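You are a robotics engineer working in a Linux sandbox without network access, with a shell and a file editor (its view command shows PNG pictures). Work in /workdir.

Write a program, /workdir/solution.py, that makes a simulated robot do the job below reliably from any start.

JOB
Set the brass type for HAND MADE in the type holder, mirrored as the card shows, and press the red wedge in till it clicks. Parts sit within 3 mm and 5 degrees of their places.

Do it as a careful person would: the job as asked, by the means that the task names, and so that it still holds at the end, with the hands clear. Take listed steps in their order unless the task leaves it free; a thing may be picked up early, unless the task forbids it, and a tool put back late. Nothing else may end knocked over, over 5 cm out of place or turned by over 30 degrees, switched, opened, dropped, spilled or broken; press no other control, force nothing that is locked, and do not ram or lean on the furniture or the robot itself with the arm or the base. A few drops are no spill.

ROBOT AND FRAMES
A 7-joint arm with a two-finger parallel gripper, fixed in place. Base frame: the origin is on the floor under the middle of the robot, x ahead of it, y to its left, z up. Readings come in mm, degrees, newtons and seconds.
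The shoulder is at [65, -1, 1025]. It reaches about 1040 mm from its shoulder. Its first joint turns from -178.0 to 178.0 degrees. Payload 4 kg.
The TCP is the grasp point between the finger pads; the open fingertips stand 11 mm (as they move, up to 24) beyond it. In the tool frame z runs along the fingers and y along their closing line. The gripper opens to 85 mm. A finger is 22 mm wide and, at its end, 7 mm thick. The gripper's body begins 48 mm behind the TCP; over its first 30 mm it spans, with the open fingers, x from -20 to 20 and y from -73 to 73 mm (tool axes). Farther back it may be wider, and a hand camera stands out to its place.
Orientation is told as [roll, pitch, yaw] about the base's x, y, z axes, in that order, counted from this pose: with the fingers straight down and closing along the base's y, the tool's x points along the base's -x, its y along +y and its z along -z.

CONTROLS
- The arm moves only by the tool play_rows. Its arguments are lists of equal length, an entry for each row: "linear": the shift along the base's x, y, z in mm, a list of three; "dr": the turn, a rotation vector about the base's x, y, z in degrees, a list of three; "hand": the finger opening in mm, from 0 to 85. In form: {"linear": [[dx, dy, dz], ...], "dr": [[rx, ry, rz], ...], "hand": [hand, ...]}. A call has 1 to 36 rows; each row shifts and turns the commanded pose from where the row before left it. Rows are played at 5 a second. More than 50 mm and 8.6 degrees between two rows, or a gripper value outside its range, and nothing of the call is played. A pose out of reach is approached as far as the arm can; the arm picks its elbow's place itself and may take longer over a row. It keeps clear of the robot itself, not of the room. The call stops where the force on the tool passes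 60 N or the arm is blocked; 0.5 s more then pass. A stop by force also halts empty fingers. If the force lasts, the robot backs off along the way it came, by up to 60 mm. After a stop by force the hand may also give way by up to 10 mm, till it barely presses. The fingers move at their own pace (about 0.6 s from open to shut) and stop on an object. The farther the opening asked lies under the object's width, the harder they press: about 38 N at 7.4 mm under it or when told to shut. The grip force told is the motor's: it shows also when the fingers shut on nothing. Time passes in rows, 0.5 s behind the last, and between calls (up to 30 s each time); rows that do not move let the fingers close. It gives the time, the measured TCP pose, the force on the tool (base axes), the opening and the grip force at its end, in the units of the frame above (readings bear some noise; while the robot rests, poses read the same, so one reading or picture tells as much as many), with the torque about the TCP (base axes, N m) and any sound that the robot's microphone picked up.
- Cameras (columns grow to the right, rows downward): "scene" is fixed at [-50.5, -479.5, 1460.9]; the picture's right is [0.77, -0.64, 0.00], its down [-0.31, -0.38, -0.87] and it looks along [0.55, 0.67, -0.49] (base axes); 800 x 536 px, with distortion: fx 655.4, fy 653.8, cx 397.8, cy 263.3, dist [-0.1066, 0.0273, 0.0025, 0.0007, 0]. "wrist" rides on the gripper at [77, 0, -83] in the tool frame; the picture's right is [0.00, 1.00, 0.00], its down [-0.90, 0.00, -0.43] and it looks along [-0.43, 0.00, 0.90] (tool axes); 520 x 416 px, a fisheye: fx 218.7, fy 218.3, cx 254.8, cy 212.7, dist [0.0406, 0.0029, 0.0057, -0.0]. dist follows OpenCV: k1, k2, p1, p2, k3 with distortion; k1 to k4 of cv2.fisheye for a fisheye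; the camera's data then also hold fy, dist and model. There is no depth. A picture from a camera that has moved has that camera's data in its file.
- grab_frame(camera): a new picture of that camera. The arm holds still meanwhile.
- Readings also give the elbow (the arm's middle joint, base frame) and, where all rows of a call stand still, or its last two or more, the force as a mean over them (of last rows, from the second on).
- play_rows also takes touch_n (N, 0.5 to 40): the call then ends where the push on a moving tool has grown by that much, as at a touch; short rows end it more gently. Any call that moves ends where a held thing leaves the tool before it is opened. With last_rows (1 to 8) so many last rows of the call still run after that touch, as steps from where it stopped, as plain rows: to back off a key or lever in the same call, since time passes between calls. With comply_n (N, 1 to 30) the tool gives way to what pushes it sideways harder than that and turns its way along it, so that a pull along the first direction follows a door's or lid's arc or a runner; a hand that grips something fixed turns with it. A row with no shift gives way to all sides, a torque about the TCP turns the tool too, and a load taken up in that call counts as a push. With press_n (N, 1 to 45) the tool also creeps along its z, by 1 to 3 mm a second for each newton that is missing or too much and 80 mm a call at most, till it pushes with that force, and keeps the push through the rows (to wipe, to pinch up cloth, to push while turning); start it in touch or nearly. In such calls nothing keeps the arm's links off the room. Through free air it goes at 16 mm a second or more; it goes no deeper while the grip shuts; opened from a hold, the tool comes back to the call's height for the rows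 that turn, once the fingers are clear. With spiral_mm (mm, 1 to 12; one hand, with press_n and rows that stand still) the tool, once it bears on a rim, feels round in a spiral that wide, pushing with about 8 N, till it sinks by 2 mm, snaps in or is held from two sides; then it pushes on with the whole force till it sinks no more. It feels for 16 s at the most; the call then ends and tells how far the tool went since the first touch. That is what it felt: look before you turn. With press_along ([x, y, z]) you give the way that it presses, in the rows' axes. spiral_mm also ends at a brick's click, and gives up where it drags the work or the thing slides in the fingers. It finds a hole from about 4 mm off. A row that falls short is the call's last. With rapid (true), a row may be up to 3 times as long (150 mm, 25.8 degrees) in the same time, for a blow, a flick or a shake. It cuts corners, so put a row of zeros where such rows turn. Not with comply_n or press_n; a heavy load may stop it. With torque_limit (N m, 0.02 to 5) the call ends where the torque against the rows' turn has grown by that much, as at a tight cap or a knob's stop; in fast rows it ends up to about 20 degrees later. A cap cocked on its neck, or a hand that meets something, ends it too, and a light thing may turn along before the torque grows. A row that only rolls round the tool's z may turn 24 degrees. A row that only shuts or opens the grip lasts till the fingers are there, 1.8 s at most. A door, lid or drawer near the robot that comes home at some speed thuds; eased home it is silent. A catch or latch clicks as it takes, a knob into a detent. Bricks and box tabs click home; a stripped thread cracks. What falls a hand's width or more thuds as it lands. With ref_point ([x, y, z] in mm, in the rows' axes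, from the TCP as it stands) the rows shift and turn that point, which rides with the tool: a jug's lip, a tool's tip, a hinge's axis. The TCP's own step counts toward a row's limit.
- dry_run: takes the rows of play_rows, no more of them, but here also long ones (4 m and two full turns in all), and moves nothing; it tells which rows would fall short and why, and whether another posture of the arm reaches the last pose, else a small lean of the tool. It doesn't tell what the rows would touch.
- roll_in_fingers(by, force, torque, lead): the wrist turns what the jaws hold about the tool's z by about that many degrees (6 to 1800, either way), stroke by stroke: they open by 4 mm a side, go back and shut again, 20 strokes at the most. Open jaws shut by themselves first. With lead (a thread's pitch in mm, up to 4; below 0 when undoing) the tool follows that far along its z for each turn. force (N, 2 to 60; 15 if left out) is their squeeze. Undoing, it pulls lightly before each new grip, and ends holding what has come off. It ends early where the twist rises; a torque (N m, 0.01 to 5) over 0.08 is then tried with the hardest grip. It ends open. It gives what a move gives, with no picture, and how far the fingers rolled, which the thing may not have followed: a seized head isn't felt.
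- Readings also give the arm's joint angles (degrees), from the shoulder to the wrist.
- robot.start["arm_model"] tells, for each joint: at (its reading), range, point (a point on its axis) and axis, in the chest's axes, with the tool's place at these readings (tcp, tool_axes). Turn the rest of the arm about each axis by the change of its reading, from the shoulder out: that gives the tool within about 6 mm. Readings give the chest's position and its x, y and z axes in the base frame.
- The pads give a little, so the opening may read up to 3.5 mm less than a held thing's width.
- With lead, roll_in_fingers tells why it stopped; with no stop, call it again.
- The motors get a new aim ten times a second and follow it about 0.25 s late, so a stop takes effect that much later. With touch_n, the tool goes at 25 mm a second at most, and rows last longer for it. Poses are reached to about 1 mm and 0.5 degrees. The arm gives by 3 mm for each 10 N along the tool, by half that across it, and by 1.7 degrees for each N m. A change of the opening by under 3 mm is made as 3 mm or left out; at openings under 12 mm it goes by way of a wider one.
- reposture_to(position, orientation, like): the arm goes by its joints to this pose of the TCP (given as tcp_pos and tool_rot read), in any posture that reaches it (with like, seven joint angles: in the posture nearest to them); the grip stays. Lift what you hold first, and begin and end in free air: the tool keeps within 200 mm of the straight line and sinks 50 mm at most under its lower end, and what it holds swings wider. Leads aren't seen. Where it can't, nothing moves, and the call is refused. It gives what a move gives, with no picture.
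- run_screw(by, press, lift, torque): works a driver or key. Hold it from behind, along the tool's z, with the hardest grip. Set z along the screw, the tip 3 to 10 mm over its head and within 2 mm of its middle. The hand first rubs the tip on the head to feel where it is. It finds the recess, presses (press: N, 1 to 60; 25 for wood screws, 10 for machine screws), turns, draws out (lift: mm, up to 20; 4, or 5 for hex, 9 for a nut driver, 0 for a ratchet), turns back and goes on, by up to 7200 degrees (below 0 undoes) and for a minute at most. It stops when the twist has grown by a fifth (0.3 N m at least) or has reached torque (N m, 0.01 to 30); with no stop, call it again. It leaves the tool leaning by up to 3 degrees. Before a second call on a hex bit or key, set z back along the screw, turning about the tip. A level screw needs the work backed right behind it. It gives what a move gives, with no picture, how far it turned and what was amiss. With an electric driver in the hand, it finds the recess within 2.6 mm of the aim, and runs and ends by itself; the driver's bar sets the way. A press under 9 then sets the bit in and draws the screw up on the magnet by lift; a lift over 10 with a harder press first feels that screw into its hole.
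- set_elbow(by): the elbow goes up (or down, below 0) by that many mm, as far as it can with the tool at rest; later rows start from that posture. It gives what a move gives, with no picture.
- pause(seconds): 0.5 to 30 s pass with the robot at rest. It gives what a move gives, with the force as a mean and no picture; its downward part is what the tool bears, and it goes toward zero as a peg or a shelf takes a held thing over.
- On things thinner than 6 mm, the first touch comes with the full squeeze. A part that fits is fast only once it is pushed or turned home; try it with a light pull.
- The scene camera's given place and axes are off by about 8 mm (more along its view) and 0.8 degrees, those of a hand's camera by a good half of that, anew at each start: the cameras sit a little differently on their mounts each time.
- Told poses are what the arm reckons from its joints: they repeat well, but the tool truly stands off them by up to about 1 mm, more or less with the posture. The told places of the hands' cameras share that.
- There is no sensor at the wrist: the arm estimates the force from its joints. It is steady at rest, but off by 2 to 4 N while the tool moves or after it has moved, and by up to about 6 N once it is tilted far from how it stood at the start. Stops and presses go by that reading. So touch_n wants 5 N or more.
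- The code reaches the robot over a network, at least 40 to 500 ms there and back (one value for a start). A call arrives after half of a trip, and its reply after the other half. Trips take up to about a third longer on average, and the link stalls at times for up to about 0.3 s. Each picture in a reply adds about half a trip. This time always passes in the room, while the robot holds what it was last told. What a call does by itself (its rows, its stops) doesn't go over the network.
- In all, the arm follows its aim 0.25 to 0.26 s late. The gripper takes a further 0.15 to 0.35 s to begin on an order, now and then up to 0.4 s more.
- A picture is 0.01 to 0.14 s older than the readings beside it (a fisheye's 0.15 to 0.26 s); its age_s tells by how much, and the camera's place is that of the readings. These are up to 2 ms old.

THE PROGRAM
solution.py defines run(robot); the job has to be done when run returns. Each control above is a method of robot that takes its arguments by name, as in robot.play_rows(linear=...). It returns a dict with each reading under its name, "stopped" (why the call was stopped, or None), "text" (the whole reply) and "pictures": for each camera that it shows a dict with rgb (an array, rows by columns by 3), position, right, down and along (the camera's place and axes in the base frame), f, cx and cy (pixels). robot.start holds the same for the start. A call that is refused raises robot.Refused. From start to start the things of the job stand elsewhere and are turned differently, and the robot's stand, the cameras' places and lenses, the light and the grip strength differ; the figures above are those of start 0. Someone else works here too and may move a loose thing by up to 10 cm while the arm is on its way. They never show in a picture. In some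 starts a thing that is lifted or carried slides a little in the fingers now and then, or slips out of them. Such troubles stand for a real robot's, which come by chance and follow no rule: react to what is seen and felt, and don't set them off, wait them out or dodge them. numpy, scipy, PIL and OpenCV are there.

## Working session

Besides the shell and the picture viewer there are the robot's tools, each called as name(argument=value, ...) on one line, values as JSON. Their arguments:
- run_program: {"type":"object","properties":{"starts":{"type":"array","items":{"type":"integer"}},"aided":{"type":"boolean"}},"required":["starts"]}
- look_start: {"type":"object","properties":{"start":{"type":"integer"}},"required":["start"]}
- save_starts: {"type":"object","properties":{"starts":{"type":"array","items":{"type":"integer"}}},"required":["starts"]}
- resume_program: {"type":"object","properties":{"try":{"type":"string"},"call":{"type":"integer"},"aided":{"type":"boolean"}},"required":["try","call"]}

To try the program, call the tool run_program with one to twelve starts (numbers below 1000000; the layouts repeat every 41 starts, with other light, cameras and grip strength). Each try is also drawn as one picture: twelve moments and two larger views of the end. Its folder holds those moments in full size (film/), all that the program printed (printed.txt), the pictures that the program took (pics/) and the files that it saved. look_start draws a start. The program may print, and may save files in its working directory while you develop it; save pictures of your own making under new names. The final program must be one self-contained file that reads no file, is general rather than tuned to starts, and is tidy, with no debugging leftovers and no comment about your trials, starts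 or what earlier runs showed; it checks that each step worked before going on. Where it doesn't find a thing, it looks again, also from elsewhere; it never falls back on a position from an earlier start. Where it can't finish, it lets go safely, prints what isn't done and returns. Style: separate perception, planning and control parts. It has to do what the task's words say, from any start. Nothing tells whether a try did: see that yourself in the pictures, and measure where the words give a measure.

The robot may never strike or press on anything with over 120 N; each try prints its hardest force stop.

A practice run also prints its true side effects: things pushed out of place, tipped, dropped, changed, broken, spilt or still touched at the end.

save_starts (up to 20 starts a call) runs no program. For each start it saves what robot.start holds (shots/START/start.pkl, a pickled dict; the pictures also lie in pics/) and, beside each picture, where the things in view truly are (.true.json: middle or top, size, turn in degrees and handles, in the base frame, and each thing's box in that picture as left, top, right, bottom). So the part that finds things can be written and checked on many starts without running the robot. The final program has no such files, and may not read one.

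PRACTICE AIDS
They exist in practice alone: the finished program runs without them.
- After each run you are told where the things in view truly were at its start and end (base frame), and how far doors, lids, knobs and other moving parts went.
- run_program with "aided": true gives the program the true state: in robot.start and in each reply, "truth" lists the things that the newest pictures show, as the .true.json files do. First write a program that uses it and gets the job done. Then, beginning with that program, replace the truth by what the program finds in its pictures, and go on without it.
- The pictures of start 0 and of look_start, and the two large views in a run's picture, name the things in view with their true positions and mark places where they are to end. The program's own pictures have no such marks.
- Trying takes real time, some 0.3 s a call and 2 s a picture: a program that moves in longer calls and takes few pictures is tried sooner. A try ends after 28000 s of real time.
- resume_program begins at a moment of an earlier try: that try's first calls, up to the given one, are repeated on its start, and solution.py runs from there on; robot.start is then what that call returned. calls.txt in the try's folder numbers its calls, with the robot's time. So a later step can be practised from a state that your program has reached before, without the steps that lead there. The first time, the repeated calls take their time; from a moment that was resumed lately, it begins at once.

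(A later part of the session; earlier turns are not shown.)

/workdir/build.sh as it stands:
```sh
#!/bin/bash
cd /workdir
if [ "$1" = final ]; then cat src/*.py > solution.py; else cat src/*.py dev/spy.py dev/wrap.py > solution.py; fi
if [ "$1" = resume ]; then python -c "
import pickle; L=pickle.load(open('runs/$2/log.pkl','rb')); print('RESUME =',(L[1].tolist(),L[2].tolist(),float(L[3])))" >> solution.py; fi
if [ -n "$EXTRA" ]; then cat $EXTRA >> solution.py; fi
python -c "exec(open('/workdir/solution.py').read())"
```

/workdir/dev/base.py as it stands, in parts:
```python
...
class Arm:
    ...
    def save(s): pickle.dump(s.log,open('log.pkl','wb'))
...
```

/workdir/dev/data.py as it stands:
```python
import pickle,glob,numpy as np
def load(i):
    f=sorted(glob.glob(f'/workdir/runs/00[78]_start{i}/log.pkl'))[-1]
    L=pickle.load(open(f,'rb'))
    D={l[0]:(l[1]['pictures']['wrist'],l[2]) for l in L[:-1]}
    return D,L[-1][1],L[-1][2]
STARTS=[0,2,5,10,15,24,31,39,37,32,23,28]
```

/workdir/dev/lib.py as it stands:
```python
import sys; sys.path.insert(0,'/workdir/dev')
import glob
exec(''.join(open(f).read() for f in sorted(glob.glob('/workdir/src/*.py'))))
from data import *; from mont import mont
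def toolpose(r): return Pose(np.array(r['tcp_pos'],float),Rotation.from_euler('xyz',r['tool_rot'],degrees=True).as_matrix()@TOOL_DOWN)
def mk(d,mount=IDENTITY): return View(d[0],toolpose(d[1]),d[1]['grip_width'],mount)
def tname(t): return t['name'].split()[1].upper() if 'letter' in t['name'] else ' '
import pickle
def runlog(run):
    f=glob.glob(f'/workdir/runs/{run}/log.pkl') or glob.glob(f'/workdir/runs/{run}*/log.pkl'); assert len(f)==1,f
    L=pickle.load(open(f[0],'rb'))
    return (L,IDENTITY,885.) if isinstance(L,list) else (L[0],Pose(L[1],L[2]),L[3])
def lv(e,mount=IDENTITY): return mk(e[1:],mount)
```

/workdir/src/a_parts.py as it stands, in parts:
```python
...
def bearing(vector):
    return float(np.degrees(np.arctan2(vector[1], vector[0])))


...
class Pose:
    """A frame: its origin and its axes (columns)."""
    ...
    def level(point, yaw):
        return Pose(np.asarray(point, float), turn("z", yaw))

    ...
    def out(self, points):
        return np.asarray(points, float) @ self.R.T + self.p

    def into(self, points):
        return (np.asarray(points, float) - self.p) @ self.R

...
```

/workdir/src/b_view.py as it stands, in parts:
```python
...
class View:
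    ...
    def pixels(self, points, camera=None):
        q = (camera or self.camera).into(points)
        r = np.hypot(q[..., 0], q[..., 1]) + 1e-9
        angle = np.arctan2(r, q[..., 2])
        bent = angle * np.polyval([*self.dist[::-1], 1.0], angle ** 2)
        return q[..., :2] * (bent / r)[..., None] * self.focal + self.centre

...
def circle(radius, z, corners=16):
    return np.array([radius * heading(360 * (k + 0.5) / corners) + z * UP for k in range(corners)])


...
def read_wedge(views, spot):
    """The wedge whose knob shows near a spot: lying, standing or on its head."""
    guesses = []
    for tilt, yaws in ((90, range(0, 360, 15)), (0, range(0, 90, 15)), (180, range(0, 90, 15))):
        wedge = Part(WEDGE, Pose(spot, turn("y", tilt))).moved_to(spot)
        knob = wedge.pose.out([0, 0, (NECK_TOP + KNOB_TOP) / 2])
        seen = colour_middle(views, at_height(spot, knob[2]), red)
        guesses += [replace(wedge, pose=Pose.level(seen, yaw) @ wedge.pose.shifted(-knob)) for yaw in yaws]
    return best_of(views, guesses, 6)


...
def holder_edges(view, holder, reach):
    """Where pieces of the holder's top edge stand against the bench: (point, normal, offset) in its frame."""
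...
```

resume_program(try="019_start37", call=264, aided=true)

```text
start 37: the program ran to its end; ended at 665 s after 138 calls; force stops 0; side effects: none; picture: runs/020_start37/film.png
truly, at the start (base frame, mm): type holder middle [452.0, 262.0, 903.0], turned -41.0 degrees; letter h type block middle [240.0, 486.0, 902.0], turned -35.0 degrees; letter a type block middle [120.0, 509.0, 902.0], turned 146.0 degrees; letter n type block middle [232.0, 564.0, 902.0], turned -42.0 degrees; letter d type block middle [247.0, 409.0, 902.0], turned -36.0 degrees; blank type block middle [155.0, 553.0, 900.0], turned -33.0 degrees; letter m type block middle [317.0, 497.0, 902.0], turned -41.0 degrees; letter a type block middle [197.0, 520.0, 902.0], turned -34.0 degrees; letter d type block middle [190.0, 597.0, 902.0], turned 139.0 degrees; letter e type block middle [205.0, 442.0, 902.0], turned 50.0 degrees; locking wedge middle [356.0, 246.0, 893.0], turned -179.0 degrees; letter t type block middle [163.0, 476.0, 902.0], turned -41.0 degrees; type tray middle [219.0, 503.0, 889.0], turned -38.0 degrees; letter l type block middle [282.0, 453.0, 902.0], turned 144.0 degrees; letter k type block middle [274.0, 530.0, 902.0], turned -34.0 degrees
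truly, at the end (base frame, mm): type holder middle [452.0, 262.0, 903.0], turned -41.0 degrees; letter h type block middle [463.0, 253.0, 923.0], turned -41.0 degrees; letter a type block middle [451.0, 263.0, 923.0], turned -41.0 degrees; letter n type block middle [440.0, 273.0, 923.0], turned -41.0 degrees; letter d type block middle [428.0, 283.0, 923.0], turned -41.0 degrees; blank type block middle [418.0, 292.0, 921.0], turned -41.0 degrees; letter m type block middle [408.0, 301.0, 923.0], turned -41.0 degrees; letter a type block middle [395.0, 312.0, 923.0], turned -41.0 degrees; letter d type block middle [383.0, 322.0, 923.0], turned -41.0 degrees; letter e type block middle [373.0, 332.0, 923.0], turned -42.0 degrees; locking wedge middle [361.0, 343.0, 927.0], turned -41.0 degrees; letter l type block middle [282.0, 453.0, 902.0], turned 144.0 degrees; setting card middle [563.0, 323.0, 945.0], turned -45.0 degrees; letter t type block middle [163.0, 476.0, 902.0], turned -41.0 degrees; type tray middle [219.0, 503.0, 889.0], turned -38.0 degrees; letter k type block middle [275.0, 530.0, 902.0], turned -34.0 degrees
truly, parts that move: gauge lift key slides from 0 (shut) to 16 (open) mm: -0 at the start, -0 to -0 on the way, -0 at the end; burnisher switch turns from 0 (shut) to 50 (open) degrees: -0 at the start, -0 to -0 on the way, -0 at the end; burnishing wheel turns from 0 (shut) to 360 (open) degrees: 0 at the start, 0 to 0 on the way, 0 at the end; gauge foot slides from 0 (shut) to 16 (open) mm: -0 at the start, -0 to -0 on the way, -0 at the end
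[c83] Setback: the arm stopped in row 8: the held thing left the tool; the commanded pose is now the measured one.
[c137] The type is set and the wedge has clicked in.
```

```bash
cd /workdir && cat > dev/tr.sh <<'E'
#!/bin/bash
grep -e '^#' /workdir/runs/$1*/trace.txt | grep -v -e 'feel' -e fit_holder -e part_in_slot | cut -c1-${2:-200}
E
chmod +x dev/tr.sh; dev/tr.sh 020_start37; grep -B6 -A1 '^# drag' runs/020_start37/trace.txt | cut -c1-400
```

```text
# inspect (array([377., 256., 895.]), 'wedge', "'wedge' [385.2 254.5 893.2] z[-1.  0.  0.] yaw177.9 fl885.2 s0.88")
# take_stock (9, "'T' [162.7 475.8 901.7] z[0. 0. 1.] yaw-41.8 fl890.2 s0.94; 'K' [274.7 529.9 901.7] z[0. 0. 1.] yaw-34.8 fl890.2 s0.91; 'L' [282.2 452.6 901.7] z[0. 0. 1.] yaw143.3 fl890.2 s0.94; 'w
# drag ("'wedge' [385.2 254.5 893.2] z[-1.  0.  0.] yaw177.9 fl885.2 s0.88", array([-18., -30.,   0.]))
# inspect (array([368., 224., 893.]), 'wedge', "'wedge' [365.4 224.7 893.2] z[-1.  0.  0.] yaw177.9 fl885.2 s0.88")
# pick ("'wedge' [366.5 224.  893.2] z[-1.   0.1  0. ] yaw176.8 fl885.2 s0.93", 'd', array([ 1.1, -0.6,  0. ]), array([354., 236., 893.]), 'pitch', -10, 'w', 15.8)
# inspect (array([358., 221., 893.]), 'wedge', "'wedge' [359.2 221.4 893.2] z[ 0.3 -1.   0. ] yaw-74.6 fl885.2 s0.92")
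# pick ("'wedge' [359.2 221.9 893.2] z[ 0.2 -1.   0. ] yaw-75.9 fl885.2 s0.95", 'd', array([0. , 0.5, 0. ]), array([358., 221., 885.]), 'pitch', 50, 'w', 15.8)
# inspect (array([358., 221., 901.]), 'wedge', "'wedge' [358.1 220.3 900.7] z[0. 0. 1.] yaw79.7 fl885.2 s0.86")
# pick ("'wedge' [358.  220.1 900.7] z[-0. -0.  1.] yaw-75.4 fl885.2 s0.91", 'd', array([-0.2, -0.3,  0. ]), 'slot', 'pitch', 0, 'w', 15.8)
# pick ("'wedge' [359.5 220.  900.7] z[-0. -0.  1.] yaw14.6 fl885.2 s0.84", 'd', array([ 1.5, -0.1,  0. ]), 'slot', 'pitch', 0, 'w', 16.9)
# PRINT Setback: the arm stopped in row 8: the held thing left the tool; the commanded pose is now the measured one.
# inspect (array([366., 246., 895.]), 'wedge', "'wedge' [366.5 252.5 900.7] z[0. 0. 1.] yaw-9.0 fl885.2 s0.86")
# take_stock (9, "'T' [162.9 476.5 901.7] z[0. 0. 1.] yaw-41.3 fl890.2 s0.94; 'K' [274.8 530.4 901.7] z[0. 0. 1.] yaw-34.3 fl890.2 s0.92; 'L' [282.4 453.4 901.7] z[0. 0. 1.] yaw144.9 fl890.2 s0.92; 'w
# pick ("'wedge' [366.2 252.5 900.7] z[0. 0. 1.] yaw-9.0 fl885.2 s0.91", 'd', array([-0.2,  0. ,  0. ]), 'slot', 'pitch', -6, 'w', 16.9)
# PRINT The type is set and the wedge has clicked in.
28 dry_run <genexpr><advance n5 d[ 46.4  67.7 -52.2] r[ 0. -0.  6.] h32 {} | every row is in reach
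29 play_rows go<travel<drag<w n9 d[ 63.9  98.  -32.2] r[ 0. -0.  6.] h0 {} | clock: 479.3; tcp_pos: [389.4, 251.5, 945.0]; tool_rot: [0.2, 0.0, -135.4]; ft_force: [-0.5, -2.5, 0.1]; moment: [0.44, -0.17, -0.06]; grip_width: 0.0; grip_force: 31.0; joint angles: [48.6, 20.5, 15.2, 101.6, -5.9, 58.7, 13.4]
30 play_rows feel<w<drag<w n14 d[  0.   -0.1 -28. ] r[0. 0. 0.] h0 {'touch_n': 7.0} | clock: 482.4; tcp_pos: [390.7, 251.2, 926.0]; tool_rot: [0.3, 0.2, -135.4]; ft_force: [-0.8, -1.8, 1.5]; moment: [0.24, -0.22, 0.0]; grip_width: 0.0; grip_force: 31.7; joint angles: [48.1, 21.9, 14.7, 103.5, -6.4, 55.1, 13.8]; stopped in row 13: the force on the tool changed by as much as was asked; the commanded
# feel 8.9
31 play_rows push<drag<w<advance n20 d[-17.5 -30.3  -1. ] r[0. 0. 0.] h0 {} | clock: 487.0; tcp_pos: [372.0, 221.9, 925.8]; tool_rot: [0.0, 0.1, -135.0]; ft_force: [0.3, 1.5, 5.4]; mean force: [0.43, 1.44, 5.32]; moment: [0.09, -0.11, -0.09]; grip_width: 0.0; grip_force: 29.4; joint angles: [46.7, 18.2, 14.7, 109.3, -5.7, 53.1, 15.7]
32 play_rows go<drag<w<advance n3 d[ 0.   0.  52.2] r[0. 0. 0.] h0 {} | clock: 488.1; tcp_pos: [371.2, 221.2, 975.9]; tool_rot: [0.1, 0.0, -135.0]; ft_force: [0.3, -0.5, -0.6]; moment: [0.01, 0.0, -0.17]; grip_width: 0.0; grip_force: 31.5; joint angles: [47.1, 14.3, 14.7, 104.0, -3.9, 62.3, 14.1]
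# drag ("'wedge' [385.2 254.5 893.2] z[-1.  0.  0.] yaw177.9 fl885.2 s0.88", array([-18., -30.,   0.]))
33 play_rows go<travel<look_from<inspect n5 d[-21.7  -9.9   0.6] r[ 0.  0. -9.] h32 {} | clock: 490.1; tcp_pos: [350.6, 210.8, 976.8]; tool_rot: [0.0, 0.0, -144.0]; ft_force: [-0.2, -0.8, -0.2]; mean force: [-0.11, -0.89, -0.2]; moment: [0.17, -0.1, -0.17]; grip_width: 32.0; grip_force: 0.0; joint angles: [48.9, 11.3, 15.7, 107.7, -3.4, 61.4, 4.2]
```

```bash
cd /workdir && ./build.sh
```

```text
(no output)
```

run_program(starts=[69,55,77,76,71,42,47,49])

```text
start 69: the program ran to its end; ended at 773 s after 371 calls; force stops 0; side effects: none; picture: runs/021_start69/film.png
truly, at the start (base frame, mm): type holder middle [510.0, 223.0, 903.0], turned -50.0 degrees; letter h type block middle [291.0, 472.0, 902.0], turned -25.0 degrees; letter a type block middle [170.0, 474.0, 902.0], turned 156.0 degrees; letter n type block middle [270.0, 547.0, 902.0], turned -32.0 degrees; letter d type block middle [312.0, 397.0, 902.0], turned -26.0 degrees; blank type block middle [196.0, 523.0, 900.0], turned -23.0 degrees; letter m type block middle [365.0, 495.0, 902.0], turned -31.0 degrees; letter a type block middle [244.0, 497.0, 902.0], turned -24.0 degrees; letter d type block middle [223.0, 572.0, 902.0], turned 149.0 degrees; letter e type block middle [264.0, 422.0, 902.0], turned 60.0 degrees; locking wedge middle [364.0, 173.0, 893.0], turned -56.0 degrees; setting card middle [599.0, 288.0, 945.0], turned -45.0 degrees
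truly, at the end (base frame, mm): type holder middle [510.0, 223.0, 903.0], turned -50.0 degrees; letter h type block middle [519.0, 212.0, 923.0], turned -50.0 degrees; letter a type block middle [509.0, 224.0, 923.0], turned -50.0 degrees; letter n type block middle [499.0, 236.0, 923.0], turned -50.0 degrees; letter d type block middle [489.0, 247.0, 923.0], turned -50.0 degrees; blank type block middle [481.0, 257.0, 921.0], turned -50.0 degrees; letter m type block middle [472.0, 268.0, 923.0], turned -50.0 degrees; letter a type block middle [461.0, 281.0, 923.0], turned -50.0 degrees; letter d type block middle [451.0, 293.0, 923.0], turned -50.0 degrees; letter e type block middle [441.0, 304.0, 923.0], turned -50.0 degrees; locking wedge middle [431.0, 316.0, 927.0], turned -50.0 degrees; letter l type block middle [339.0, 446.0, 902.0], turned 154.0 degrees; setting card middle [599.0, 288.0, 945.0], turned -45.0 degrees; letter t type block middle [217.0, 448.0, 902.0], turned -31.0 degrees; type tray middle [267.0, 484.0, 889.0], turned -28.0 degrees; letter k type block middle [318.0, 521.0, 902.0], turned -24.0 degrees
truly, parts that move: gauge lift key slides from 0 (shut) to 16 (open) mm: -0 at the start, -0 to -0 on the way, -0 at the end; burnisher switch turns from 0 (shut) to 50 (open) degrees: -0 at the start, -0 to -0 on the way, -0 at the end; gauge foot slides from 0 (shut) to 16 (open) mm: -0 at the start, -0 to -0 on the way, -0 at the end; burnishing wheel turns from 0 (shut) to 360 (open) degrees: 0 at the start, 0 to 0 on the way, 0 at the end
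[c137] Setback: the arm stopped in row 6: the held thing left the tool; the commanded pose is now the measured one.
[c173] Setback: the arm stopped in row 5: the held thing left the tool; the commanded pose is now the measured one.
[c237] Setback: the arm stopped in row 6: the held thing left the tool; the commanded pose is now the measured one.
[c370] The type is set and the wedge has clicked in.

start 55: the program ran to its end; ended at 529 s after 283 calls; force stops 0; side effects: none; picture: runs/021_start55/film.png
truly, at the start (base frame, mm): type holder middle [467.0, 286.0, 903.0], turned -49.0 degrees; letter h type block middle [307.0, 542.0, 902.0], turned -36.0 degrees; letter a type block middle [188.0, 566.0, 902.0], turned 145.0 degrees; letter n type block middle [300.0, 620.0, 902.0], turned -43.0 degrees; letter d type block middle [314.0, 465.0, 902.0], turned -37.0 degrees; blank type block middle [223.0, 610.0, 900.0], turned -34.0 degrees; letter m type block middle [384.0, 552.0, 902.0], turned -42.0 degrees; letter a type block middle [265.0, 576.0, 902.0], turned -35.0 degrees; letter d type block middle [258.0, 654.0, 902.0], turned 138.0 degrees; letter e type block middle [272.0, 499.0, 902.0], turned 49.0 degrees; locking wedge middle [453.0, 198.0, 893.0], turned 162.0 degrees; letter t type block middle [230.0, 533.0, 902.0], turned -42.0 degrees; type tray middle [286.0, 559.0, 889.0], turned -39.0 degrees; letter l type block middle [349.0, 509.0, 902.0], turned 143.0 degrees; letter k type block middle [342.0, 586.0, 902.0], turned -35.0 degrees
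truly, at the end (base frame, mm): type holder middle [467.0, 286.0, 903.0], turned -49.0 degrees; letter h type block middle [477.0, 276.0, 923.0], turned -49.0 degrees; letter a type block middle [467.0, 287.0, 923.0], turned -49.0 degrees; letter n type block middle [456.0, 299.0, 923.0], turned -49.0 degrees; letter d type block middle [447.0, 310.0, 923.0], turned -49.0 degrees; blank type block middle [438.0, 320.0, 921.0], turned -49.0 degrees; letter m type block middle [429.0, 331.0, 923.0], turned -49.0 degrees; letter a type block middle [417.0, 344.0, 923.0], turned -49.0 degrees; letter d type block middle [407.0, 355.0, 923.0], turned -49.0 degrees; letter e type block middle [397.0, 366.0, 923.0], turned -49.0 degrees; locking wedge middle [387.0, 378.0, 927.0], turned 131.0 degrees; letter l type block middle [349.0, 509.0, 902.0], turned 143.0 degrees; letter t type block middle [230.0, 533.0, 902.0], turned -42.0 degrees; setting card middle [599.0, 359.0, 945.0], turned -45.0 degrees; type tray middle [286.0, 559.0, 889.0], turned -39.0 degrees; letter k type block middle [342.0, 586.0, 902.0], turned -35.0 degrees
truly, parts that move: gauge lift key slides from 0 (shut) to 16 (open) mm: -0 at the start, -0 to -0 on the way, -0 at the end; burnisher switch turns from 0 (shut) to 50 (open) degrees: -0 at the start, -0 to -0 on the way, -0 at the end; hot stamping press ram slides from 0 (shut) to 65 (open) mm: -0 at the start, -0 to -0 on the way, -0 at the end; hot stamping press lever turns from 0 (shut) to 90 (open) degrees: -0 at the start, -0 to -0 on the way, -0 at the end; gauge foot slides from 0 (shut) to 16 (open) mm: -0 at the start, -0 to -0 on the way, -0 at the end
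[c164] Setback: the arm stopped in row 4: the held thing left the tool; the commanded pose is now the measured one.
[c214] Setback: the arm stopped in row 12: the held thing left the tool; the commanded pose is now the measured one.
[c282] The type is set and the wedge has clicked in.

start 77: the program ran to its end; ended at 476 s after 235 calls; force stops 0; side effects: none; picture: runs/021_start77/film.png
truly, at the start (base frame, mm): type holder middle [462.0, 160.0, 903.0], turned 133.0 degrees; letter h type block middle [228.0, 359.0, 902.0], turned -43.0 degrees; letter a type block middle [113.0, 398.0, 902.0], turned 138.0 degrees; letter n type block middle [232.0, 436.0, 902.0], turned -50.0 degrees; letter d type block middle [225.0, 281.0, 902.0], turned -44.0 degrees; blank type block middle [154.0, 437.0, 900.0], turned -41.0 degrees; letter m type block middle [306.0, 358.0, 902.0], turned -49.0 degrees; letter a type block middle [191.0, 398.0, 902.0], turned -42.0 degrees; letter d type block middle [194.0, 475.0, 902.0], turned 131.0 degrees; letter e type block middle [188.0, 320.0, 902.0], turned 42.0 degrees; locking wedge middle [361.0, 112.0, 893.0], turned -148.0 degrees; setting card middle [562.0, 260.0, 945.0], turned -45.0 degrees; letter l type block middle [266.0, 320.0, 902.0], turned 136.0 degrees; letter k type block middle [269.0, 397.0, 902.0], turned -42.0 degrees; burnisher switch middle [744.0, 355.0, 956.0], turned to -0.0 degrees (shut 0.0, open 50.0); luggage tag blank middle [534.0, 435.0, 887.0], turned 47.0 degrees
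truly, at the end (base frame, mm): type holder middle [462.0, 160.0, 903.0], turned 133.0 degrees; letter h type block middle [452.0, 170.0, 923.0], turned 133.0 degrees; letter a type block middle [463.0, 159.0, 923.0], turned 133.0 degrees; letter n type block middle [473.0, 148.0, 923.0], turned 133.0 degrees; letter d type block middle [484.0, 137.0, 923.0], turned 133.0 degrees; blank type block middle [492.0, 127.0, 921.0], turned 133.0 degrees; letter m type block middle [503.0, 117.0, 923.0], turned 133.0 degrees; letter a type block middle [514.0, 104.0, 923.0], turned 133.0 degrees; letter d type block middle [525.0, 93.0, 923.0], turned 133.0 degrees; letter e type block middle [534.0, 82.0, 923.0], turned 132.0 degrees; locking wedge middle [545.0, 71.0, 927.0], turned -47.0 degrees; setting card middle [562.0, 260.0, 945.0], turned -45.0 degrees; letter l type block middle [266.0, 320.0, 902.0], turned 136.0 degrees
truly, parts that move: burnisher switch turns from 0 (shut) to 50 (open) degrees: -0 at the start, -0 to -0 on the way, -0 at the end; gauge lift key slides from 0 (shut) to 16 (open) mm: -0 at the start, -0 to -0 on the way, -0 at the end; gauge foot slides from 0 (shut) to 16 (open) mm: -0 at the start, -0 to -0 on the way, -0 at the end; hot stamping press ram slides from 0 (shut) to 65 (open) mm: -0 at the start, -0 to -0 on the way, -0 at the end; burnishing wheel turns from 0 (shut) to 360 (open) degrees: 0 at the start, 0 to 0 on the way, 0 at the end
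[c234] The type is set and the wedge has clicked in.

start 76: the program ran to its end; ended at 519 s after 309 calls; force stops 0; side effects: none; picture: runs/021_start76/film.png
truly, at the start (base frame, mm): type holder middle [468.0, 336.0, 903.0], turned -43.0 degrees; letter h type block middle [239.0, 518.0, 902.0], turned -54.0 degrees; letter a type block middle [133.0, 578.0, 902.0], turned 127.0 degrees; letter n type block middle [257.0, 594.0, 902.0], turned -61.0 degrees; letter d type block middle [222.0, 442.0, 902.0], turned -55.0 degrees; blank type block middle [180.0, 609.0, 900.0], turned -52.0 degrees; letter m type block middle [316.0, 503.0, 902.0], turned -60.0 degrees; letter a type block middle [210.0, 563.0, 902.0], turned -53.0 degrees; letter d type block middle [227.0, 639.0, 902.0], turned 120.0 degrees; letter e type block middle [192.0, 487.0, 902.0], turned 31.0 degrees; locking wedge middle [432.0, 226.0, 893.0], turned 103.0 degrees; setting card middle [563.0, 394.0, 945.0], turned -45.0 degrees; letter l type block middle [269.0, 473.0, 902.0], turned 125.0 degrees
truly, at the end (base frame, mm): type holder middle [468.0, 336.0, 903.0], turned -43.0 degrees; letter h type block middle [478.0, 326.0, 923.0], turned -43.0 degrees; letter a type block middle [467.0, 337.0, 923.0], turned -43.0 degrees; letter n type block middle [456.0, 347.0, 923.0], turned -43.0 degrees; letter d type block middle [445.0, 357.0, 923.0], turned -43.0 degrees; blank type block middle [435.0, 366.0, 921.0], turned -43.0 degrees; letter m type block middle [425.0, 376.0, 923.0], turned -43.0 degrees; letter a type block middle [412.0, 388.0, 923.0], turned -42.0 degrees; letter d type block middle [228.0, 639.0, 902.0], turned 119.0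 degrees; letter e type block middle [192.0, 488.0, 902.0], turned 31.0 degrees; locking wedge middle [432.0, 226.0, 893.0], turned 103.0 degrees; letter l type block middle [269.0, 473.0, 902.0], turned 125.0 degrees; letter t type block middle [163.0, 533.0, 902.0], turned -60.0 degrees; type tray middle [225.0, 541.0, 889.0], turned -57.0 degrees; letter k type block middle [286.0, 549.0, 902.0], turned -53.0 degrees; setting card middle [563.0, 394.0, 945.0], turned -45.0 degrees
truly, parts that move: gauge lift key slides from 0 (shut) to 16 (open) mm: -0 at the start, -0 to -0 on the way, -0 at the end; burnisher switch turns from 0 (shut) to 50 (open) degrees: -0 at the start, -0 to -0 on the way, -0 at the end; gauge foot slides from 0 (shut) to 16 (open) mm: -0 at the start, -0 to -0 on the way, -0 at the end
[c54] Setback: the holder isn't where it was.
[c92] Setback: the holder isn't where it was.
[c228] Setback: the holder isn't where it was.
[c267] Setback: the holder isn't where it was.
[c305] Setback: the holder isn't where it was.
[c308] Not finished: of 'HAND MADE', 'HAND MA' is set; the wedge is not locked.

start 71: the program ran to its end; ended at 472 s after 295 calls; force stops 0; side effects: none; picture: runs/021_start71/film.png
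truly, at the start (base frame, mm): type holder middle [481.0, 358.0, 903.0], turned -33.0 degrees; letter h type block middle [242.0, 604.0, 902.0], turned -54.0 degrees; letter a type block middle [136.0, 663.0, 902.0], turned 127.0 degrees; letter n type block middle [259.0, 680.0, 902.0], turned -61.0 degrees; letter d type block middle [225.0, 528.0, 902.0], turned -55.0 degrees; blank type block middle [182.0, 694.0, 900.0], turned -52.0 degrees; letter m type block middle [318.0, 589.0, 902.0], turned -60.0 degrees; letter a type block middle [212.0, 649.0, 902.0], turned -53.0 degrees; letter d type block middle [229.0, 725.0, 902.0], turned 120.0 degrees; letter e type block middle [195.0, 573.0, 902.0], turned 31.0 degrees; locking wedge middle [361.0, 341.0, 893.0], turned 113.0 degrees; letter t type block middle [165.0, 618.0, 902.0], turned -60.0 degrees; letter l type block middle [272.0, 559.0, 902.0], turned 125.0 degrees; type tray middle [227.0, 626.0, 889.0], turned -57.0 degrees; letter k type block middle [289.0, 635.0, 902.0], turned -53.0 degrees
truly, at the end (base frame, mm): type holder middle [481.0, 358.0, 903.0], turned -33.0 degrees; letter h type block middle [493.0, 350.0, 923.0], turned -33.0 degrees; letter a type block middle [417.0, 399.0, 923.0], turned -33.0 degrees; letter n type block middle [467.0, 367.0, 923.0], turned -33.0 degrees; letter d type block middle [454.0, 375.0, 923.0], turned -33.0 degrees; blank type block middle [443.0, 382.0, 921.0], turned -33.0 degrees; letter m type block middle [431.0, 390.0, 923.0], turned -33.0 degrees; letter a type block middle [480.0, 358.0, 923.0], turned -33.0 degrees; letter d type block middle [404.0, 407.0, 923.0], turned -33.0 degrees; letter e type block middle [392.0, 415.0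, 923.0], turned -33.0 degrees; locking wedge middle [378.0, 423.0, 927.0], turned 147.0 degrees; letter l type block middle [272.0, 559.0, 902.0], turned 125.0 degrees; setting card middle [563.0, 464.0, 945.0], turned -45.0 degrees; letter k type block middle [289.0, 635.0, 902.0], turned -53.0 degrees; type tray middle [227.0, 626.0, 889.0], turned -57.0 degrees; letter t type block middle [165.0, 618.0, 902.0], turned -60.0 degrees
truly, parts that move: burnisher switch turns from 0 (shut) to 50 (open) degrees: -0 at the start, -0 to -0 on the way, -0 at the end; hot stamping press ram slides from 0 (shut) to 65 (open) mm: -0 at the start, -0 to -0 on the way, -0 at the end; gauge lift key slides from 0 (shut) to 16 (open) mm: -0 at the start, -0 to -0 on the way, -0 at the end; gauge foot slides from 0 (shut) to 16 (open) mm: -0 at the start, -0 to -0 on the way, -0 at the end; burnishing wheel turns from 0 (shut) to 360 (open) degrees: 0 at the start, 0 to 0 on the way, 0 at the end
[c136] Setback: the arm stopped in row 8: the held thing left the tool; the commanded pose is now the measured one.
[c294] The type is set and the wedge has clicked in.

start 42: the program ran to its end; ended at 467 s after 227 calls; force stops 0; side effects: none; picture: runs/021_start42/film.png
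truly, at the start (base frame, mm): type holder middle [482.0, 243.0, 903.0], turned -40.0 degrees; letter h type block middle [221.0, 461.0, 902.0], turned -46.0 degrees; letter a type block middle [108.0, 506.0, 902.0], turned 135.0 degrees; letter n type block middle [228.0, 539.0, 902.0], turned -53.0 degrees; letter d type block middle [215.0, 384.0, 902.0], turned -47.0 degrees; blank type block middle [150.0, 542.0, 900.0], turned -44.0 degrees; letter m type block middle [299.0, 458.0, 902.0], turned -52.0 degrees; letter a type block middle [186.0, 502.0, 902.0], turned -45.0 degrees; letter d type block middle [192.0, 579.0, 902.0], turned 128.0 degrees; letter e type block middle [179.0, 424.0, 902.0], turned 39.0 degrees; locking wedge middle [306.0, 362.0, 893.0], turned 53.0 degrees; letter l type block middle [257.0, 421.0, 902.0], turned 133.0 degrees; letter t type block middle [143.0, 465.0, 902.0], turned -52.0 degrees; letter k type block middle [263.0, 498.0, 902.0], turned -45.0 degrees; type tray middle [203.0, 482.0, 889.0], turned -49.0 degrees; setting card middle [563.0, 323.0, 945.0], turned -45.0 degrees
truly, at the end (base frame, mm): type holder middle [482.0, 243.0, 903.0], turned -40.0 degrees; letter h type block middle [494.0, 234.0, 923.0], turned -40.0 degrees; letter a type block middle [482.0, 244.0, 923.0], turned -40.0 degrees; letter n type block middle [470.0, 254.0, 923.0], turned -40.0 degrees; letter d type block middle [458.0, 263.0, 923.0], turned -40.0 degrees; blank type block middle [448.0, 272.0, 921.0], turned 140.0 degrees; letter m type block middle [437.0, 281.0, 923.0], turned -40.0 degrees; letter a type block middle [424.0, 292.0, 923.0], turned -40.0 degrees; letter d type block middle [412.0, 302.0, 923.0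], turned -40.0 degrees; letter e type block middle [401.0, 312.0, 923.0], turned -40.0 degrees; locking wedge middle [389.0, 322.0, 927.0], turned 140.0 degrees; letter l type block middle [257.0, 421.0, 902.0], turned 133.0 degrees; setting card middle [563.0, 323.0, 945.0], turned -45.0 degrees; letter k type block middle [263.0, 498.0, 902.0], turned -45.0 degrees; type tray middle [203.0, 482.0, 889.0], turned -49.0 degrees; letter t type block middle [143.0, 465.0, 902.0], turned -52.0 degrees
truly, parts that move: gauge lift key slides from 0 (shut) to 16 (open) mm: -0 at the start, -0 to -0 on the way, -0 at the end; burnisher switch turns from 0 (shut) to 50 (open) degrees: -0 at the start, -0 to -0 on the way, -0 at the end; gauge foot slides from 0 (shut) to 16 (open) mm: -0 at the start, -0 to -0 on the way, -0 at the end; burnishing wheel turns from 0 (shut) to 360 (open) degrees: 0 at the start, 0 to 0 on the way, 0 at the end
[c226] The type is set and the wedge has clicked in.

start 47: the program ran to its end; ended at 481 s after 244 calls; force stops 0; side effects: none; picture: runs/021_start47/film.png
truly, at the start (base frame, mm): type holder middle [547.0, 215.0, 903.0], turned -47.0 degrees; letter h type block middle [332.0, 473.0, 902.0], turned -38.0 degrees; letter a type block middle [214.0, 503.0, 902.0], turned 143.0 degrees; letter n type block middle [328.0, 551.0, 902.0], turned -45.0 degrees; letter d type block middle [335.0, 395.0, 902.0], turned -39.0 degrees; blank type block middle [251.0, 545.0, 900.0], turned -36.0 degrees; letter m type block middle [409.0, 479.0, 902.0], turned -44.0 degrees; letter a type block middle [291.0, 509.0, 902.0], turned -37.0 degrees; letter d type block middle [288.0, 587.0, 902.0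], turned 136.0 degrees; letter e type block middle [295.0, 431.0, 902.0], turned 47.0 degrees; locking wedge middle [529.0, 128.0, 893.0], turned -99.0 degrees; letter l type block middle [372.0, 437.0, 902.0], turned 141.0 degrees; letter t type block middle [254.0, 467.0, 902.0], turned -44.0 degrees; type tray middle [311.0, 491.0, 889.0], turned -41.0 degrees; letter k type block middle [369.0, 515.0, 902.0], turned -37.0 degrees; setting card middle [634.0, 323.0, 945.0], turned -45.0 degrees
truly, at the end (base frame, mm): type holder middle [547.0, 215.0, 903.0], turned -47.0 degrees; letter h type block middle [557.0, 204.0, 923.0], turned -47.0 degrees; letter a type block middle [546.0, 216.0, 923.0], turned -47.0 degrees; letter n type block middle [536.0, 227.0, 923.0], turned -47.0 degrees; letter d type block middle [525.0, 237.0, 923.0], turned -47.0 degrees; blank type block middle [517.0, 247.0, 921.0], turned -47.0 degrees; letter m type block middle [507.0, 258.0, 923.0], turned -47.0 degrees; letter a type block middle [495.0, 270.0, 923.0], turned -47.0 degrees; letter d type block middle [484.0, 281.0, 923.0], turned -47.0 degrees; letter e type block middle [474.0, 292.0, 923.0], turned -47.0 degrees; locking wedge middle [464.0, 303.0, 927.0], turned 134.0 degrees; letter l type block middle [372.0, 437.0, 902.0], turned 141.0 degrees; setting card middle [634.0, 323.0, 945.0], turned -45.0 degrees; letter t type block middle [254.0, 467.0, 902.0], turned -44.0 degrees; type tray middle [311.0, 491.0, 889.0], turned -41.0 degrees; letter k type block middle [369.0, 515.0, 902.0], turned -37.0 degrees
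truly, parts that move: gauge lift key slides from 0 (shut) to 16 (open) mm: -0 at the start, -0 to -0 on the way, -0 at the end; burnisher switch turns from 0 (shut) to 50 (open) degrees: -0 at the start, -0 to -0 on the way, -0 at the end; gauge foot slides from 0 (shut) to 16 (open) mm: -0 at the start, -0 to -0 on the way, -0 at the end
[c93] Setback: the letter D wasn't gripped as planned.
[c243] The type is set and the wedge has clicked in.

start 49: the program ran to its end; ended at 470 s after 247 calls; force stops 0; side effects: none; picture: runs/021_start49/film.png
truly, at the start (base frame, mm): type holder middle [403.0, 276.0, 903.0], turned -46.0 degrees; letter h type block middle [255.0, 544.0, 902.0], turned -51.0 degrees; letter a type block middle [146.0, 599.0, 902.0], turned 130.0 degrees; letter n type block middle [269.0, 621.0, 902.0], turned -58.0 degrees; letter d type block middle [241.0, 468.0, 902.0], turned -52.0 degrees; blank type block middle [192.0, 632.0, 900.0], turned -49.0 degrees; letter m type block middle [332.0, 533.0, 902.0], turned -57.0 degrees; letter a type block middle [223.0, 588.0, 902.0], turned -50.0 degrees; letter d type block middle [237.0, 665.0, 902.0], turned 123.0 degrees; letter e type block middle [210.0, 512.0, 902.0], turned 34.0 degrees; locking wedge middle [248.0, 344.0, 893.0], turned -79.0 degrees; letter l type block middle [287.0, 501.0, 902.0], turned 128.0 degrees; letter t type block middle [178.0, 555.0, 902.0], turned -57.0 degrees; setting card middle [563.0, 403.0, 945.0], turned -46.0 degrees; letter k type block middle [300.0, 577.0, 902.0], turned -50.0 degrees; type tray middle [239.0, 566.0, 889.0], turned -54.0 degrees
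truly, at the end (base frame, mm): type holder middle [456.0, 219.0, 903.0], turned -46.0 degrees; letter h type block middle [466.0, 208.0, 923.0], turned -46.0 degrees; letter a type block middle [455.0, 220.0, 923.0], turned -46.0 degrees; letter n type block middle [444.0, 231.0, 923.0], turned -46.0 degrees; letter d type block middle [434.0, 242.0, 923.0], turned -46.0 degrees; blank type block middle [425.0, 251.0, 921.0], turned -46.0 degrees; letter m type block middle [415.0, 261.0, 923.0], turned -46.0 degrees; letter a type block middle [403.0, 274.0, 923.0], turned -46.0 degrees; letter d type block middle [392.0, 285.0, 923.0], turned -46.0 degrees; letter e type block middle [383.0, 295.0, 923.0], turned -46.0 degrees; locking wedge middle [372.0, 307.0, 927.0], turned 134.0 degrees; letter l type block middle [287.0, 501.0, 902.0], turned 128.0 degrees; setting card middle [563.0, 403.0, 945.0], turned -46.0 degrees; letter k type block middle [300.0, 577.0, 902.0], turned -50.0 degrees; letter t type block middle [178.0, 555.0, 902.0], turned -57.0 degrees; type tray middle [239.0, 566.0, 889.0], turned -54.0 degrees
truly, parts that move: gauge lift key slides from 0 (shut) to 16 (open) mm: -0 at the start, -0 to -0 on the way, -0 at the end; burnisher switch turns from 0 (shut) to 50 (open) degrees: -0 at the start, -0 to -0 on the way, -0 at the end; hot stamping press ram slides from 0 (shut) to 65 (open) mm: -0 at the start, -0 to -0 on the way, -0 at the end; gauge foot slides from 0 (shut) to 16 (open) mm: -0 at the start, -0 to -0 on the way, -0 at the end; burnishing wheel turns from 0 (shut) to 360 (open) degrees: 0 at the start, 0 to 0 on the way, 0 at the end
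[c37] Setback: the holder wasn't found.
[c246] The type is set and the wedge has clicked in.
```

```bash
cd /workdir; sed -i 's/for tilt, yaws in ((90, range/for tilt, yaws in ((-90, range/' src/b_view.py; grep -B1 -e '^# fit_holder' runs/021_start76/trace.txt | grep -v '^--' | paste - - | cut -c1-200; dev/tr.sh 021_start76 | head -5; grep -B7 -A3 'PRINT Setback' runs/021_start47/trace.txt | cut -c1-330
```

```text
27 picture 11 look<look_from<find_holder<calibrate	# fit_holder (array([428.13, 372.49, 934.26]), 137.18, 'moved', array([0.28, 0.31, 0.  ]))
32 picture 12 look<look_from<find_holder<take_stock<w	# fit_holder (array([427.86, 372.52, 921.16]), 137.22, 'moved', array([-1.12,  0.6 ,  0.  ]))
36 picture 14 look<look_from<read_holder<take_stock<w	# fit_holder (array([428.06, 372.19, 921.16]), -42.73, 'moved', array([ 0.37, -0.1 ,  0.  ]))
# fit_holder (array([427.57, 372.3 , 921.16]), -42.72, 'moved', array([-0.44, -0.26,  0.  ]))	54 picture 21 look<set_in_slot<advance
# fit_holder None	70 picture 27 look<look_from<find_holder<take_stock<w
# fit_holder (array([427.6 , 372.7 , 921.16]), 137.22, 'moved', array([-0.44,  0.64,  0.  ]))	74 picture 29 look<look_from<read_holder<take_stock<w
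# fit_holder (array([428.08, 372.32, 921.16]), -42.72, 'moved', array([0.61, 0.04, 0.  ]))	# fit_holder (array([427.65, 372.08, 921.16]), -42.75, 'moved', array([-0.15, -0.46,  0.  ]))
92 picture 36 look<set_in_slot<advance	# fit_holder None
108 picture 42 look<look_from<find_holder<take_stock<w	# fit_holder (array([427.73, 372.24, 921.16]), 137.23, 'moved', array([-0.26, -2.45,  0.  ]))
112 picture 44 look<look_from<read_holder<take_stock<w	# fit_holder (array([427.96, 372.48, 921.16]), -42.73, 'moved', array([0.01, 0.33, 0.  ]))
# fit_holder (array([427.87, 372.25, 921.16]), -42.77, 'moved', array([ 0.09, -0.23,  0.  ]))	130 picture 51 look<set_in_slot<advance
# fit_holder (array([427.8 , 372.56, 921.16]), -42.81, 'moved', array([-0.26,  0.18,  0.  ]))	144 picture 54 look<set_in_slot<advance
# fit_holder (array([428.22, 372.09, 921.16]), -42.75, 'moved', array([ 0.63, -0.05,  0.  ]))	158 picture 57 look<set_in_slot<advance
# fit_holder (array([427.84, 372.34, 921.16]), -42.81, 'moved', array([-0.45, -0.08,  0.  ]))	172 picture 60 look<set_in_slot<advance
# fit_holder (array([427.68, 372.39, 921.16]), -42.77, 'moved', array([-0.15, -0.07,  0.  ]))	186 picture 63 look<set_in_slot<advance
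# fit_holder (array([427.38, 372.47, 921.16]), -42.79, 'moved', array([-0.28, -0.14,  0.  ]))	200 picture 66 look<set_in_slot<advance
# fit_holder (array([427.35, 372.85, 921.16]), -42.81, 'moved', array([-0.27,  0.26,  0.  ]))	214 picture 69 look<set_in_slot<advance
# fit_holder (array([427.48, 372.54, 921.16]), -42.8, 'moved', array([ 0.3 , -0.14,  0.  ]))	228 picture 72 look<set_in_slot<advance
# fit_holder None	245 picture 78 look<look_from<find_holder<take_stock<w
# fit_holder (array([427.79, 372.14, 921.16]), 137.21, 'moved', array([-2.23, -0.92,  0.  ]))	249 picture 80 look<look_from<read_holder<take_stock<w
# fit_holder (array([428.12, 372.2 , 921.16]), -42.76, 'moved', array([0.2 , 0.27, 0.  ]))	# fit_holder (array([427.84, 372.25, 921.16]), -42.76, 'moved', array([-0.24, -0.15,  0.  ]))
267 picture 87 look<set_in_slot<advance	# fit_holder None
283 picture 93 look<look_from<find_holder<take_stock<w	# fit_holder (array([427.73, 372.27, 921.16]), 137.22, 'moved', array([0.59, 2.26, 0.  ]))
287 picture 95 look<look_from<read_holder<take_stock<w	# fit_holder (array([427.95, 372.26, 921.16]), -42.74, 'moved', array([0.17, 0.15, 0.  ]))
# fit_holder (array([427.4 , 372.44, 921.16]), -42.76, 'moved', array([-0.53, -0.24,  0.  ]))	305 picture 102 look<set_in_slot<advance
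# fit_holder None	
# bench_height 898.4
# calibrate_mount (array([1.53, 9.6 , 1.25]), array([ 0.18, -0.48,  0.11]), np.float64(926.26), 57, array([0.22, 0.33, 0.51]))
# touch_holder (np.float64(-13.1), np.float64(885.16))
# calibrate_mount (array([ 1.56,  3.94, 13.08]), array([ 0.17, -0.48,  0.09]), np.float64(913.16), 57, array([0.21, 0.33, 0.49]))
# inspect (array([430., 231., 895.]), 'wedge', "'wedge' [432.1 226.  893.2] z[-0.2  1.   0. ] yaw104.0 fl885.2 s0.90")
88 dry_run <genexpr><advance n7 d[-67.9  72.3 -34.6] r[0. 0. 0.] h32 {} | every row is in reach
89 play_rows go<travel<pick<w n12 d[-257.1  227.4  -15.6] r[0. 0. 7.] h32 {} | clock: 184.5; tcp_pos: [331.1, 399.6, 962.0]; tool_rot: [-0.1, -0.1, -39.5]; ft_force: [0.4, 2.2, 0.3]; moment: [-0.32, 0.23, 0.15]; grip_width: 31.6; grip_force: 0.1; joint angles: [52.3, 27.9, -5.4, 85.8, 2.9, 66.5, 82.3]
90 picture 29 look<pick<w<advance
91 play_rows go<pick<w<advance n4 d[ -2.3  -3.8 -12.3] r[ 0.  0. 22.] h32 {} | clock: 186.7; tcp_pos: [328.7, 395.3, 949.6]; tool_rot: [-0.1, -0.1, -17.3]; ft_force: [-0.2, 0.3, 0.1]; moment: [0.0, -0.07, 0.14]; grip_width: 31.6; grip_force: 0.0; joint angles: [49.4, 28.3, -9.6, 88.0, 5.1, 64.2, 102.6]
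92 play_rows feel<w<pick<w n8 d[  0.    0.1 -28.1] r[0. 0. 0.] h32 {'touch_n': 9.0} | clock: 189.1; tcp_pos: [328.9, 395.6, 921.6]; tool_rot: [-0.1, -0.1, -17.3]; ft_force: [-0.4, -0.4, -0.1]; moment: [0.02, 0.04, 0.03]; grip_width: 31.6; grip_force: 0.1; joint angles: [49.4, 30.2, -9.6, 90.6, 5.7, 59.8, 102.0]
# feel 0.3
93 play_rows grip<pick<w<advance n3 d[0. 0. 0.] r[0. 0. 0.] h0 {} | clock: 191.1; tcp_pos: [328.9, 395.6, 921.7]; tool_rot: [-0.1, -0.1, -17.3]; ft_force: [-0.5, -0.3, 0.1]; mean force: [-0.42, -0.37, -0.03]; moment: [0.0, 0.02, 0.04]; grip_width: 0.0; grip_force: 35.2; joint angles: [49.4, 30.2, -9.6, 90.6, 5.7, 59.8, 102.0]
# PRINT Setback: the letter D wasn't gripped as planned.
94 play_rows grip<let_go n3 d[0. 0. 0.] r[0. 0. 0.] h32 {} | clock: 193.1; tcp_pos: [328.9, 395.6, 921.7]; tool_rot: [-0.1, -0.1, -17.3]; ft_force: [-0.4, -0.4, 0.0]; mean force: [-0.42, -0.42, -0.02]; moment: [0.02, 0.04, 0.02]; grip_width: 32.0; grip_force: 0.0; joint angles: [49.4, 30.2, -9.6, 90.6, 5.7, 59.8, 102.0]
95 play_rows go<travel<rise<survey n8 d[ 73.6 -22.8 190.4] r[ 0.  0. -0.] h32 {} | clock: 195.6; tcp_pos: [402.3, 372.3, 1112.9]; tool_rot: [-0.1, -0.1, -17.4]; ft_force: [-1.9, 1.1, -0.6]; mean force: [-1.69, 1.02, 0.05]; moment: [-0.22, -0.3, -0.07]; grip_width: 32.0; grip_force: 0.1; joint angles: [42.8, 27.6, -8.6, 58.3, 4.1
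96 play_rows go<travel<survey n12 d[-303.3  120.2    9.8] r[ 1.  8. 20.] h85 {} | clock: 199.4; tcp_pos: [99.2, 493.6, 1121.8]; tool_rot: [-0.4, 8.1, 3.1]; ft_force: [-0.7, 0.3, 1.5]; mean force: [-0.94, 0.43, 1.64]; moment: [0.28, -0.27, -0.05]; grip_width: 85.2; grip_force: 0.0; joint angles: [70.6, 28.5, -19.2, 57.1, 1.0, 97.
```

```bash
cd /workdir && cat dev/show.py dev/mont.py; cat > dev/t9.py <<'E'
from lib import *
L,m,b=runlog('021_start76'); H=Pose.level([427.7,372.3,921.16],-42.75)
ims=[]
for i in (21,36,51,72):
    v=lv(L[i],m); im=cv2.resize(L[i][1]['rgb'],None,fx=2,fy=2,interpolation=cv2.INTER_CUBIC)
    E=holder_edges(v,H,7.0)
    print(i,'eye',H.into(v.camera.p).round(),[(int(bearing(n)),round(o,1)) for p,n,o in E])
    for p,n,o in E:
        uv=(v.pixels(H.out(p+n*o))+.5)*2-.5; cv2.circle(im,tuple(np.round(uv).astype(int).tolist()),2,(0,255,0),-1)
    ims.append(im[100:600,200:900])
L,m,b=runlog('021_start47')
ims+= [cv2.resize(L[i][1]['rgb'],None,fx=2,fy=2,interpolation=cv2.INTER_CUBIC)[100:600,200:900] for i in (29,)]; ims.append(ims[-1]*0)
from PIL import Image
Image.fromarray(np.vstack([np.hstack(ims[k:k+2]) for k in (0,2,4)])).save('pics/m.png')
E
python dev/t9.py; dev/tr.sh 021_start47 700 | grep take_stock
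```

```text
from lib import *
L=runlog(sys.argv[1])[0]
ks=[int(a) for a in sys.argv[2].split(',')]
crop=len(sys.argv)>3
ims=[]
for k in ks:
    im=L[k][1]['rgb']; g=110/np.median(im[:208]); im=np.clip(im*max(g,1),0,255).astype(np.uint8)
    im=cv2.resize(im[110:320,150:360],None,fx=2.4,fy=2.4,interpolation=cv2.INTER_CUBIC) if crop else im.copy()
    cv2.putText(im,f'{k} {L[k][0]}',(5,15),0,0.5,(0,255,255)); ims.append(im)
mont(ims,3,'/workdir/pics/m.png')
import sys,cv2,numpy as np
def mont(ims,cols,out,scale=1.0,rgb=True):
    ims=[cv2.resize(i,None,fx=scale,fy=scale,interpolation=cv2.INTER_CUBIC) if scale!=1 else i for i in ims]
    ims=[np.dstack([i]*3) if i.ndim==2 else i for i in ims]
    h=max(i.shape[0] for i in ims);w=max(i.shape[1] for i in ims)
    rows=(len(ims)+cols-1)//cols
    W=np.zeros((rows*h,cols*w,3),np.uint8)
    for k,i in enumerate(ims): W[(k//cols)*h:(k//cols)*h+i.shape[0],(k%cols)*w:(k%cols)*w+i.shape[1]]=np.clip(i,0,255)
    cv2.imwrite(out,W[...,::-1] if rgb else W)
21 eye [-28.   2. 129.] [(90, np.float64(0.4)), (90, np.float64(0.5)), (90, np.float64(0.5)), (90, np.float64(0.5)), (90, np.float64(0.6)), (90, np.float64(0.6)), (90, np.float64(0.6)), (90, np.float64(0.5)), (-90, np.float64(0.1)), (-90, np.float64(0.2)), (-90, np.float64(0.2)), (-90, np.float64(0.2)), (-90, np.float64(0.3)), (-90, np.float64(0.3)), (-90, np.float64(0.2)), (-90, np.float64(0.2))]
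36 eye [-28.  -0. 129.] [(90, np.float64(0.5)), (90, np.float64(0.5)), (90, np.float64(0.5)), (90, np.float64(0.6)), (90, np.float64(0.6)), (90, np.float64(0.6)), (90, np.float64(0.6)), (90, np.float64(0.6)), (-90, np.float64(0.1)), (-90, np.float64(0.2)), (-90, np.float64(0.2)), (-90, np.float64(0.3)), (-90, np.float64(0.3)), (-90, np.float64(0.2)), (-90, np.float64(0.2)), (-90, np.float64(0.2))]
51 eye [-29.   3. 129.] [(90, np.float64(0.6)), (90, np.float64(0.6)), (90, np.float64(0.7)), (90, np.float64(0.7)), (90, np.float64(0.7)), (90, np.float64(0.7)), (90, np.float64(0.7)), (90, np.float64(0.7)), (-90, np.float64(0.0)), (-90, np.float64(0.1)), (-90, np.float64(0.1)), (-90, np.float64(0.1)), (-90, np.float64(0.2)), (-90, np.float64(0.2)), (-90, np.float64(0.1)), (-90, np.float64(0.1))]
72 eye [ 28.  -1. 129.] [(90, np.float64(0.5)), (90, np.float64(0.5)), (90, np.float64(0.5)), (90, np.float64(0.5)), (90, np.float64(0.5)), (90, np.float64(0.5)), (90, np.float64(0.5)), (90, np.float64(0.5)), (-90, np.float64(0.2)), (-90, np.float64(0.3)), (-90, np.float64(0.3)), (-90, np.float64(0.3)), (-90, np.float64(0.3)), (-90, np.float64(0.3)), (-90, np.float64(0.3)), (-90, np.float64(0.2))]
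# take_stock (0, "' ' [250.7 544.6 899.8] z[0. 0. 1.] yaw143.6 fl889.8 s0.94; 'A' [213.6 503.  901.3] z[0. 0. 1.] yaw142.8 fl889.8 s0.90; 'D' [287.8 586.6 901.3] z[0. 0. 1.] yaw135.9 fl889.8 s0.90; 'N' [328.2 550.8 901.3] z[0. 0. 1.] yaw135.3 fl889.8 s0.91; 'A' [291.  509.  901.3] z[0. 0. 1.] yaw-37.4 fl889.8 s0.92; 'T' [254.  467.4 901.3] z[0. 0. 1.] yaw-44.6 fl889.8 s0.92; 'E' [294.3 431.6 901.3] z[0. 0. 1.] yaw46.5 fl889.8 s0.91; 'M' [408.9 479.3 901.3] z[0. 0. 1.] yaw-44.4 fl889.8 s0.91; 'K' [368.5 514.8 901.3] z[0. 0. 1.] yaw-37.7 fl889.8 s0.88; 'D' [334.6 395.9 901.3] z[0. 0. 1.] yaw-39.4 fl889.8 s0.90; 'L' [371.8 437.5 901.3] z[0. 0. 1.] yaw140.3 fl889.8 s0.92; 'H' [331.5 473.2 901.3]
# take_stock (3, "' ' [250.8 544.6 899.8] z[0. 0. 1.] yaw143.6 fl889.8 s0.94; 'D' [287.9 586.6 901.3] z[0. 0. 1.] yaw135.9 fl889.8 s0.90; 'T' [254.  467.3 901.3] z[0. 0. 1.] yaw-44.5 fl889.8 s0.92; 'A' [291.2 509.  901.3] z[0. 0. 1.] yaw-37.7 fl889.8 s0.91; 'E' [294.4 431.5 901.3] z[0. 0. 1.] yaw47.0 fl889.8 s0.91; 'K' [368.8 514.8 901.3] z[0. 0. 1.] yaw-37.7 fl889.8 s0.88; 'M' [409.2 479.2 901.3] z[0. 0. 1.] yaw-44.6 fl889.8 s0.90; 'L' [372.  437.4 901.3] z[0. 0. 1.] yaw140.5 fl889.8 s0.92; 'D' [339.1 464.6 901.3] z[0. 0. 1.] yaw-38.4 fl889.8 s0.92; 'wedge' [528.5 128.  892.8] z[-0.2 -1.   0. ] yaw-99.3 fl884.8 s0.89")
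```

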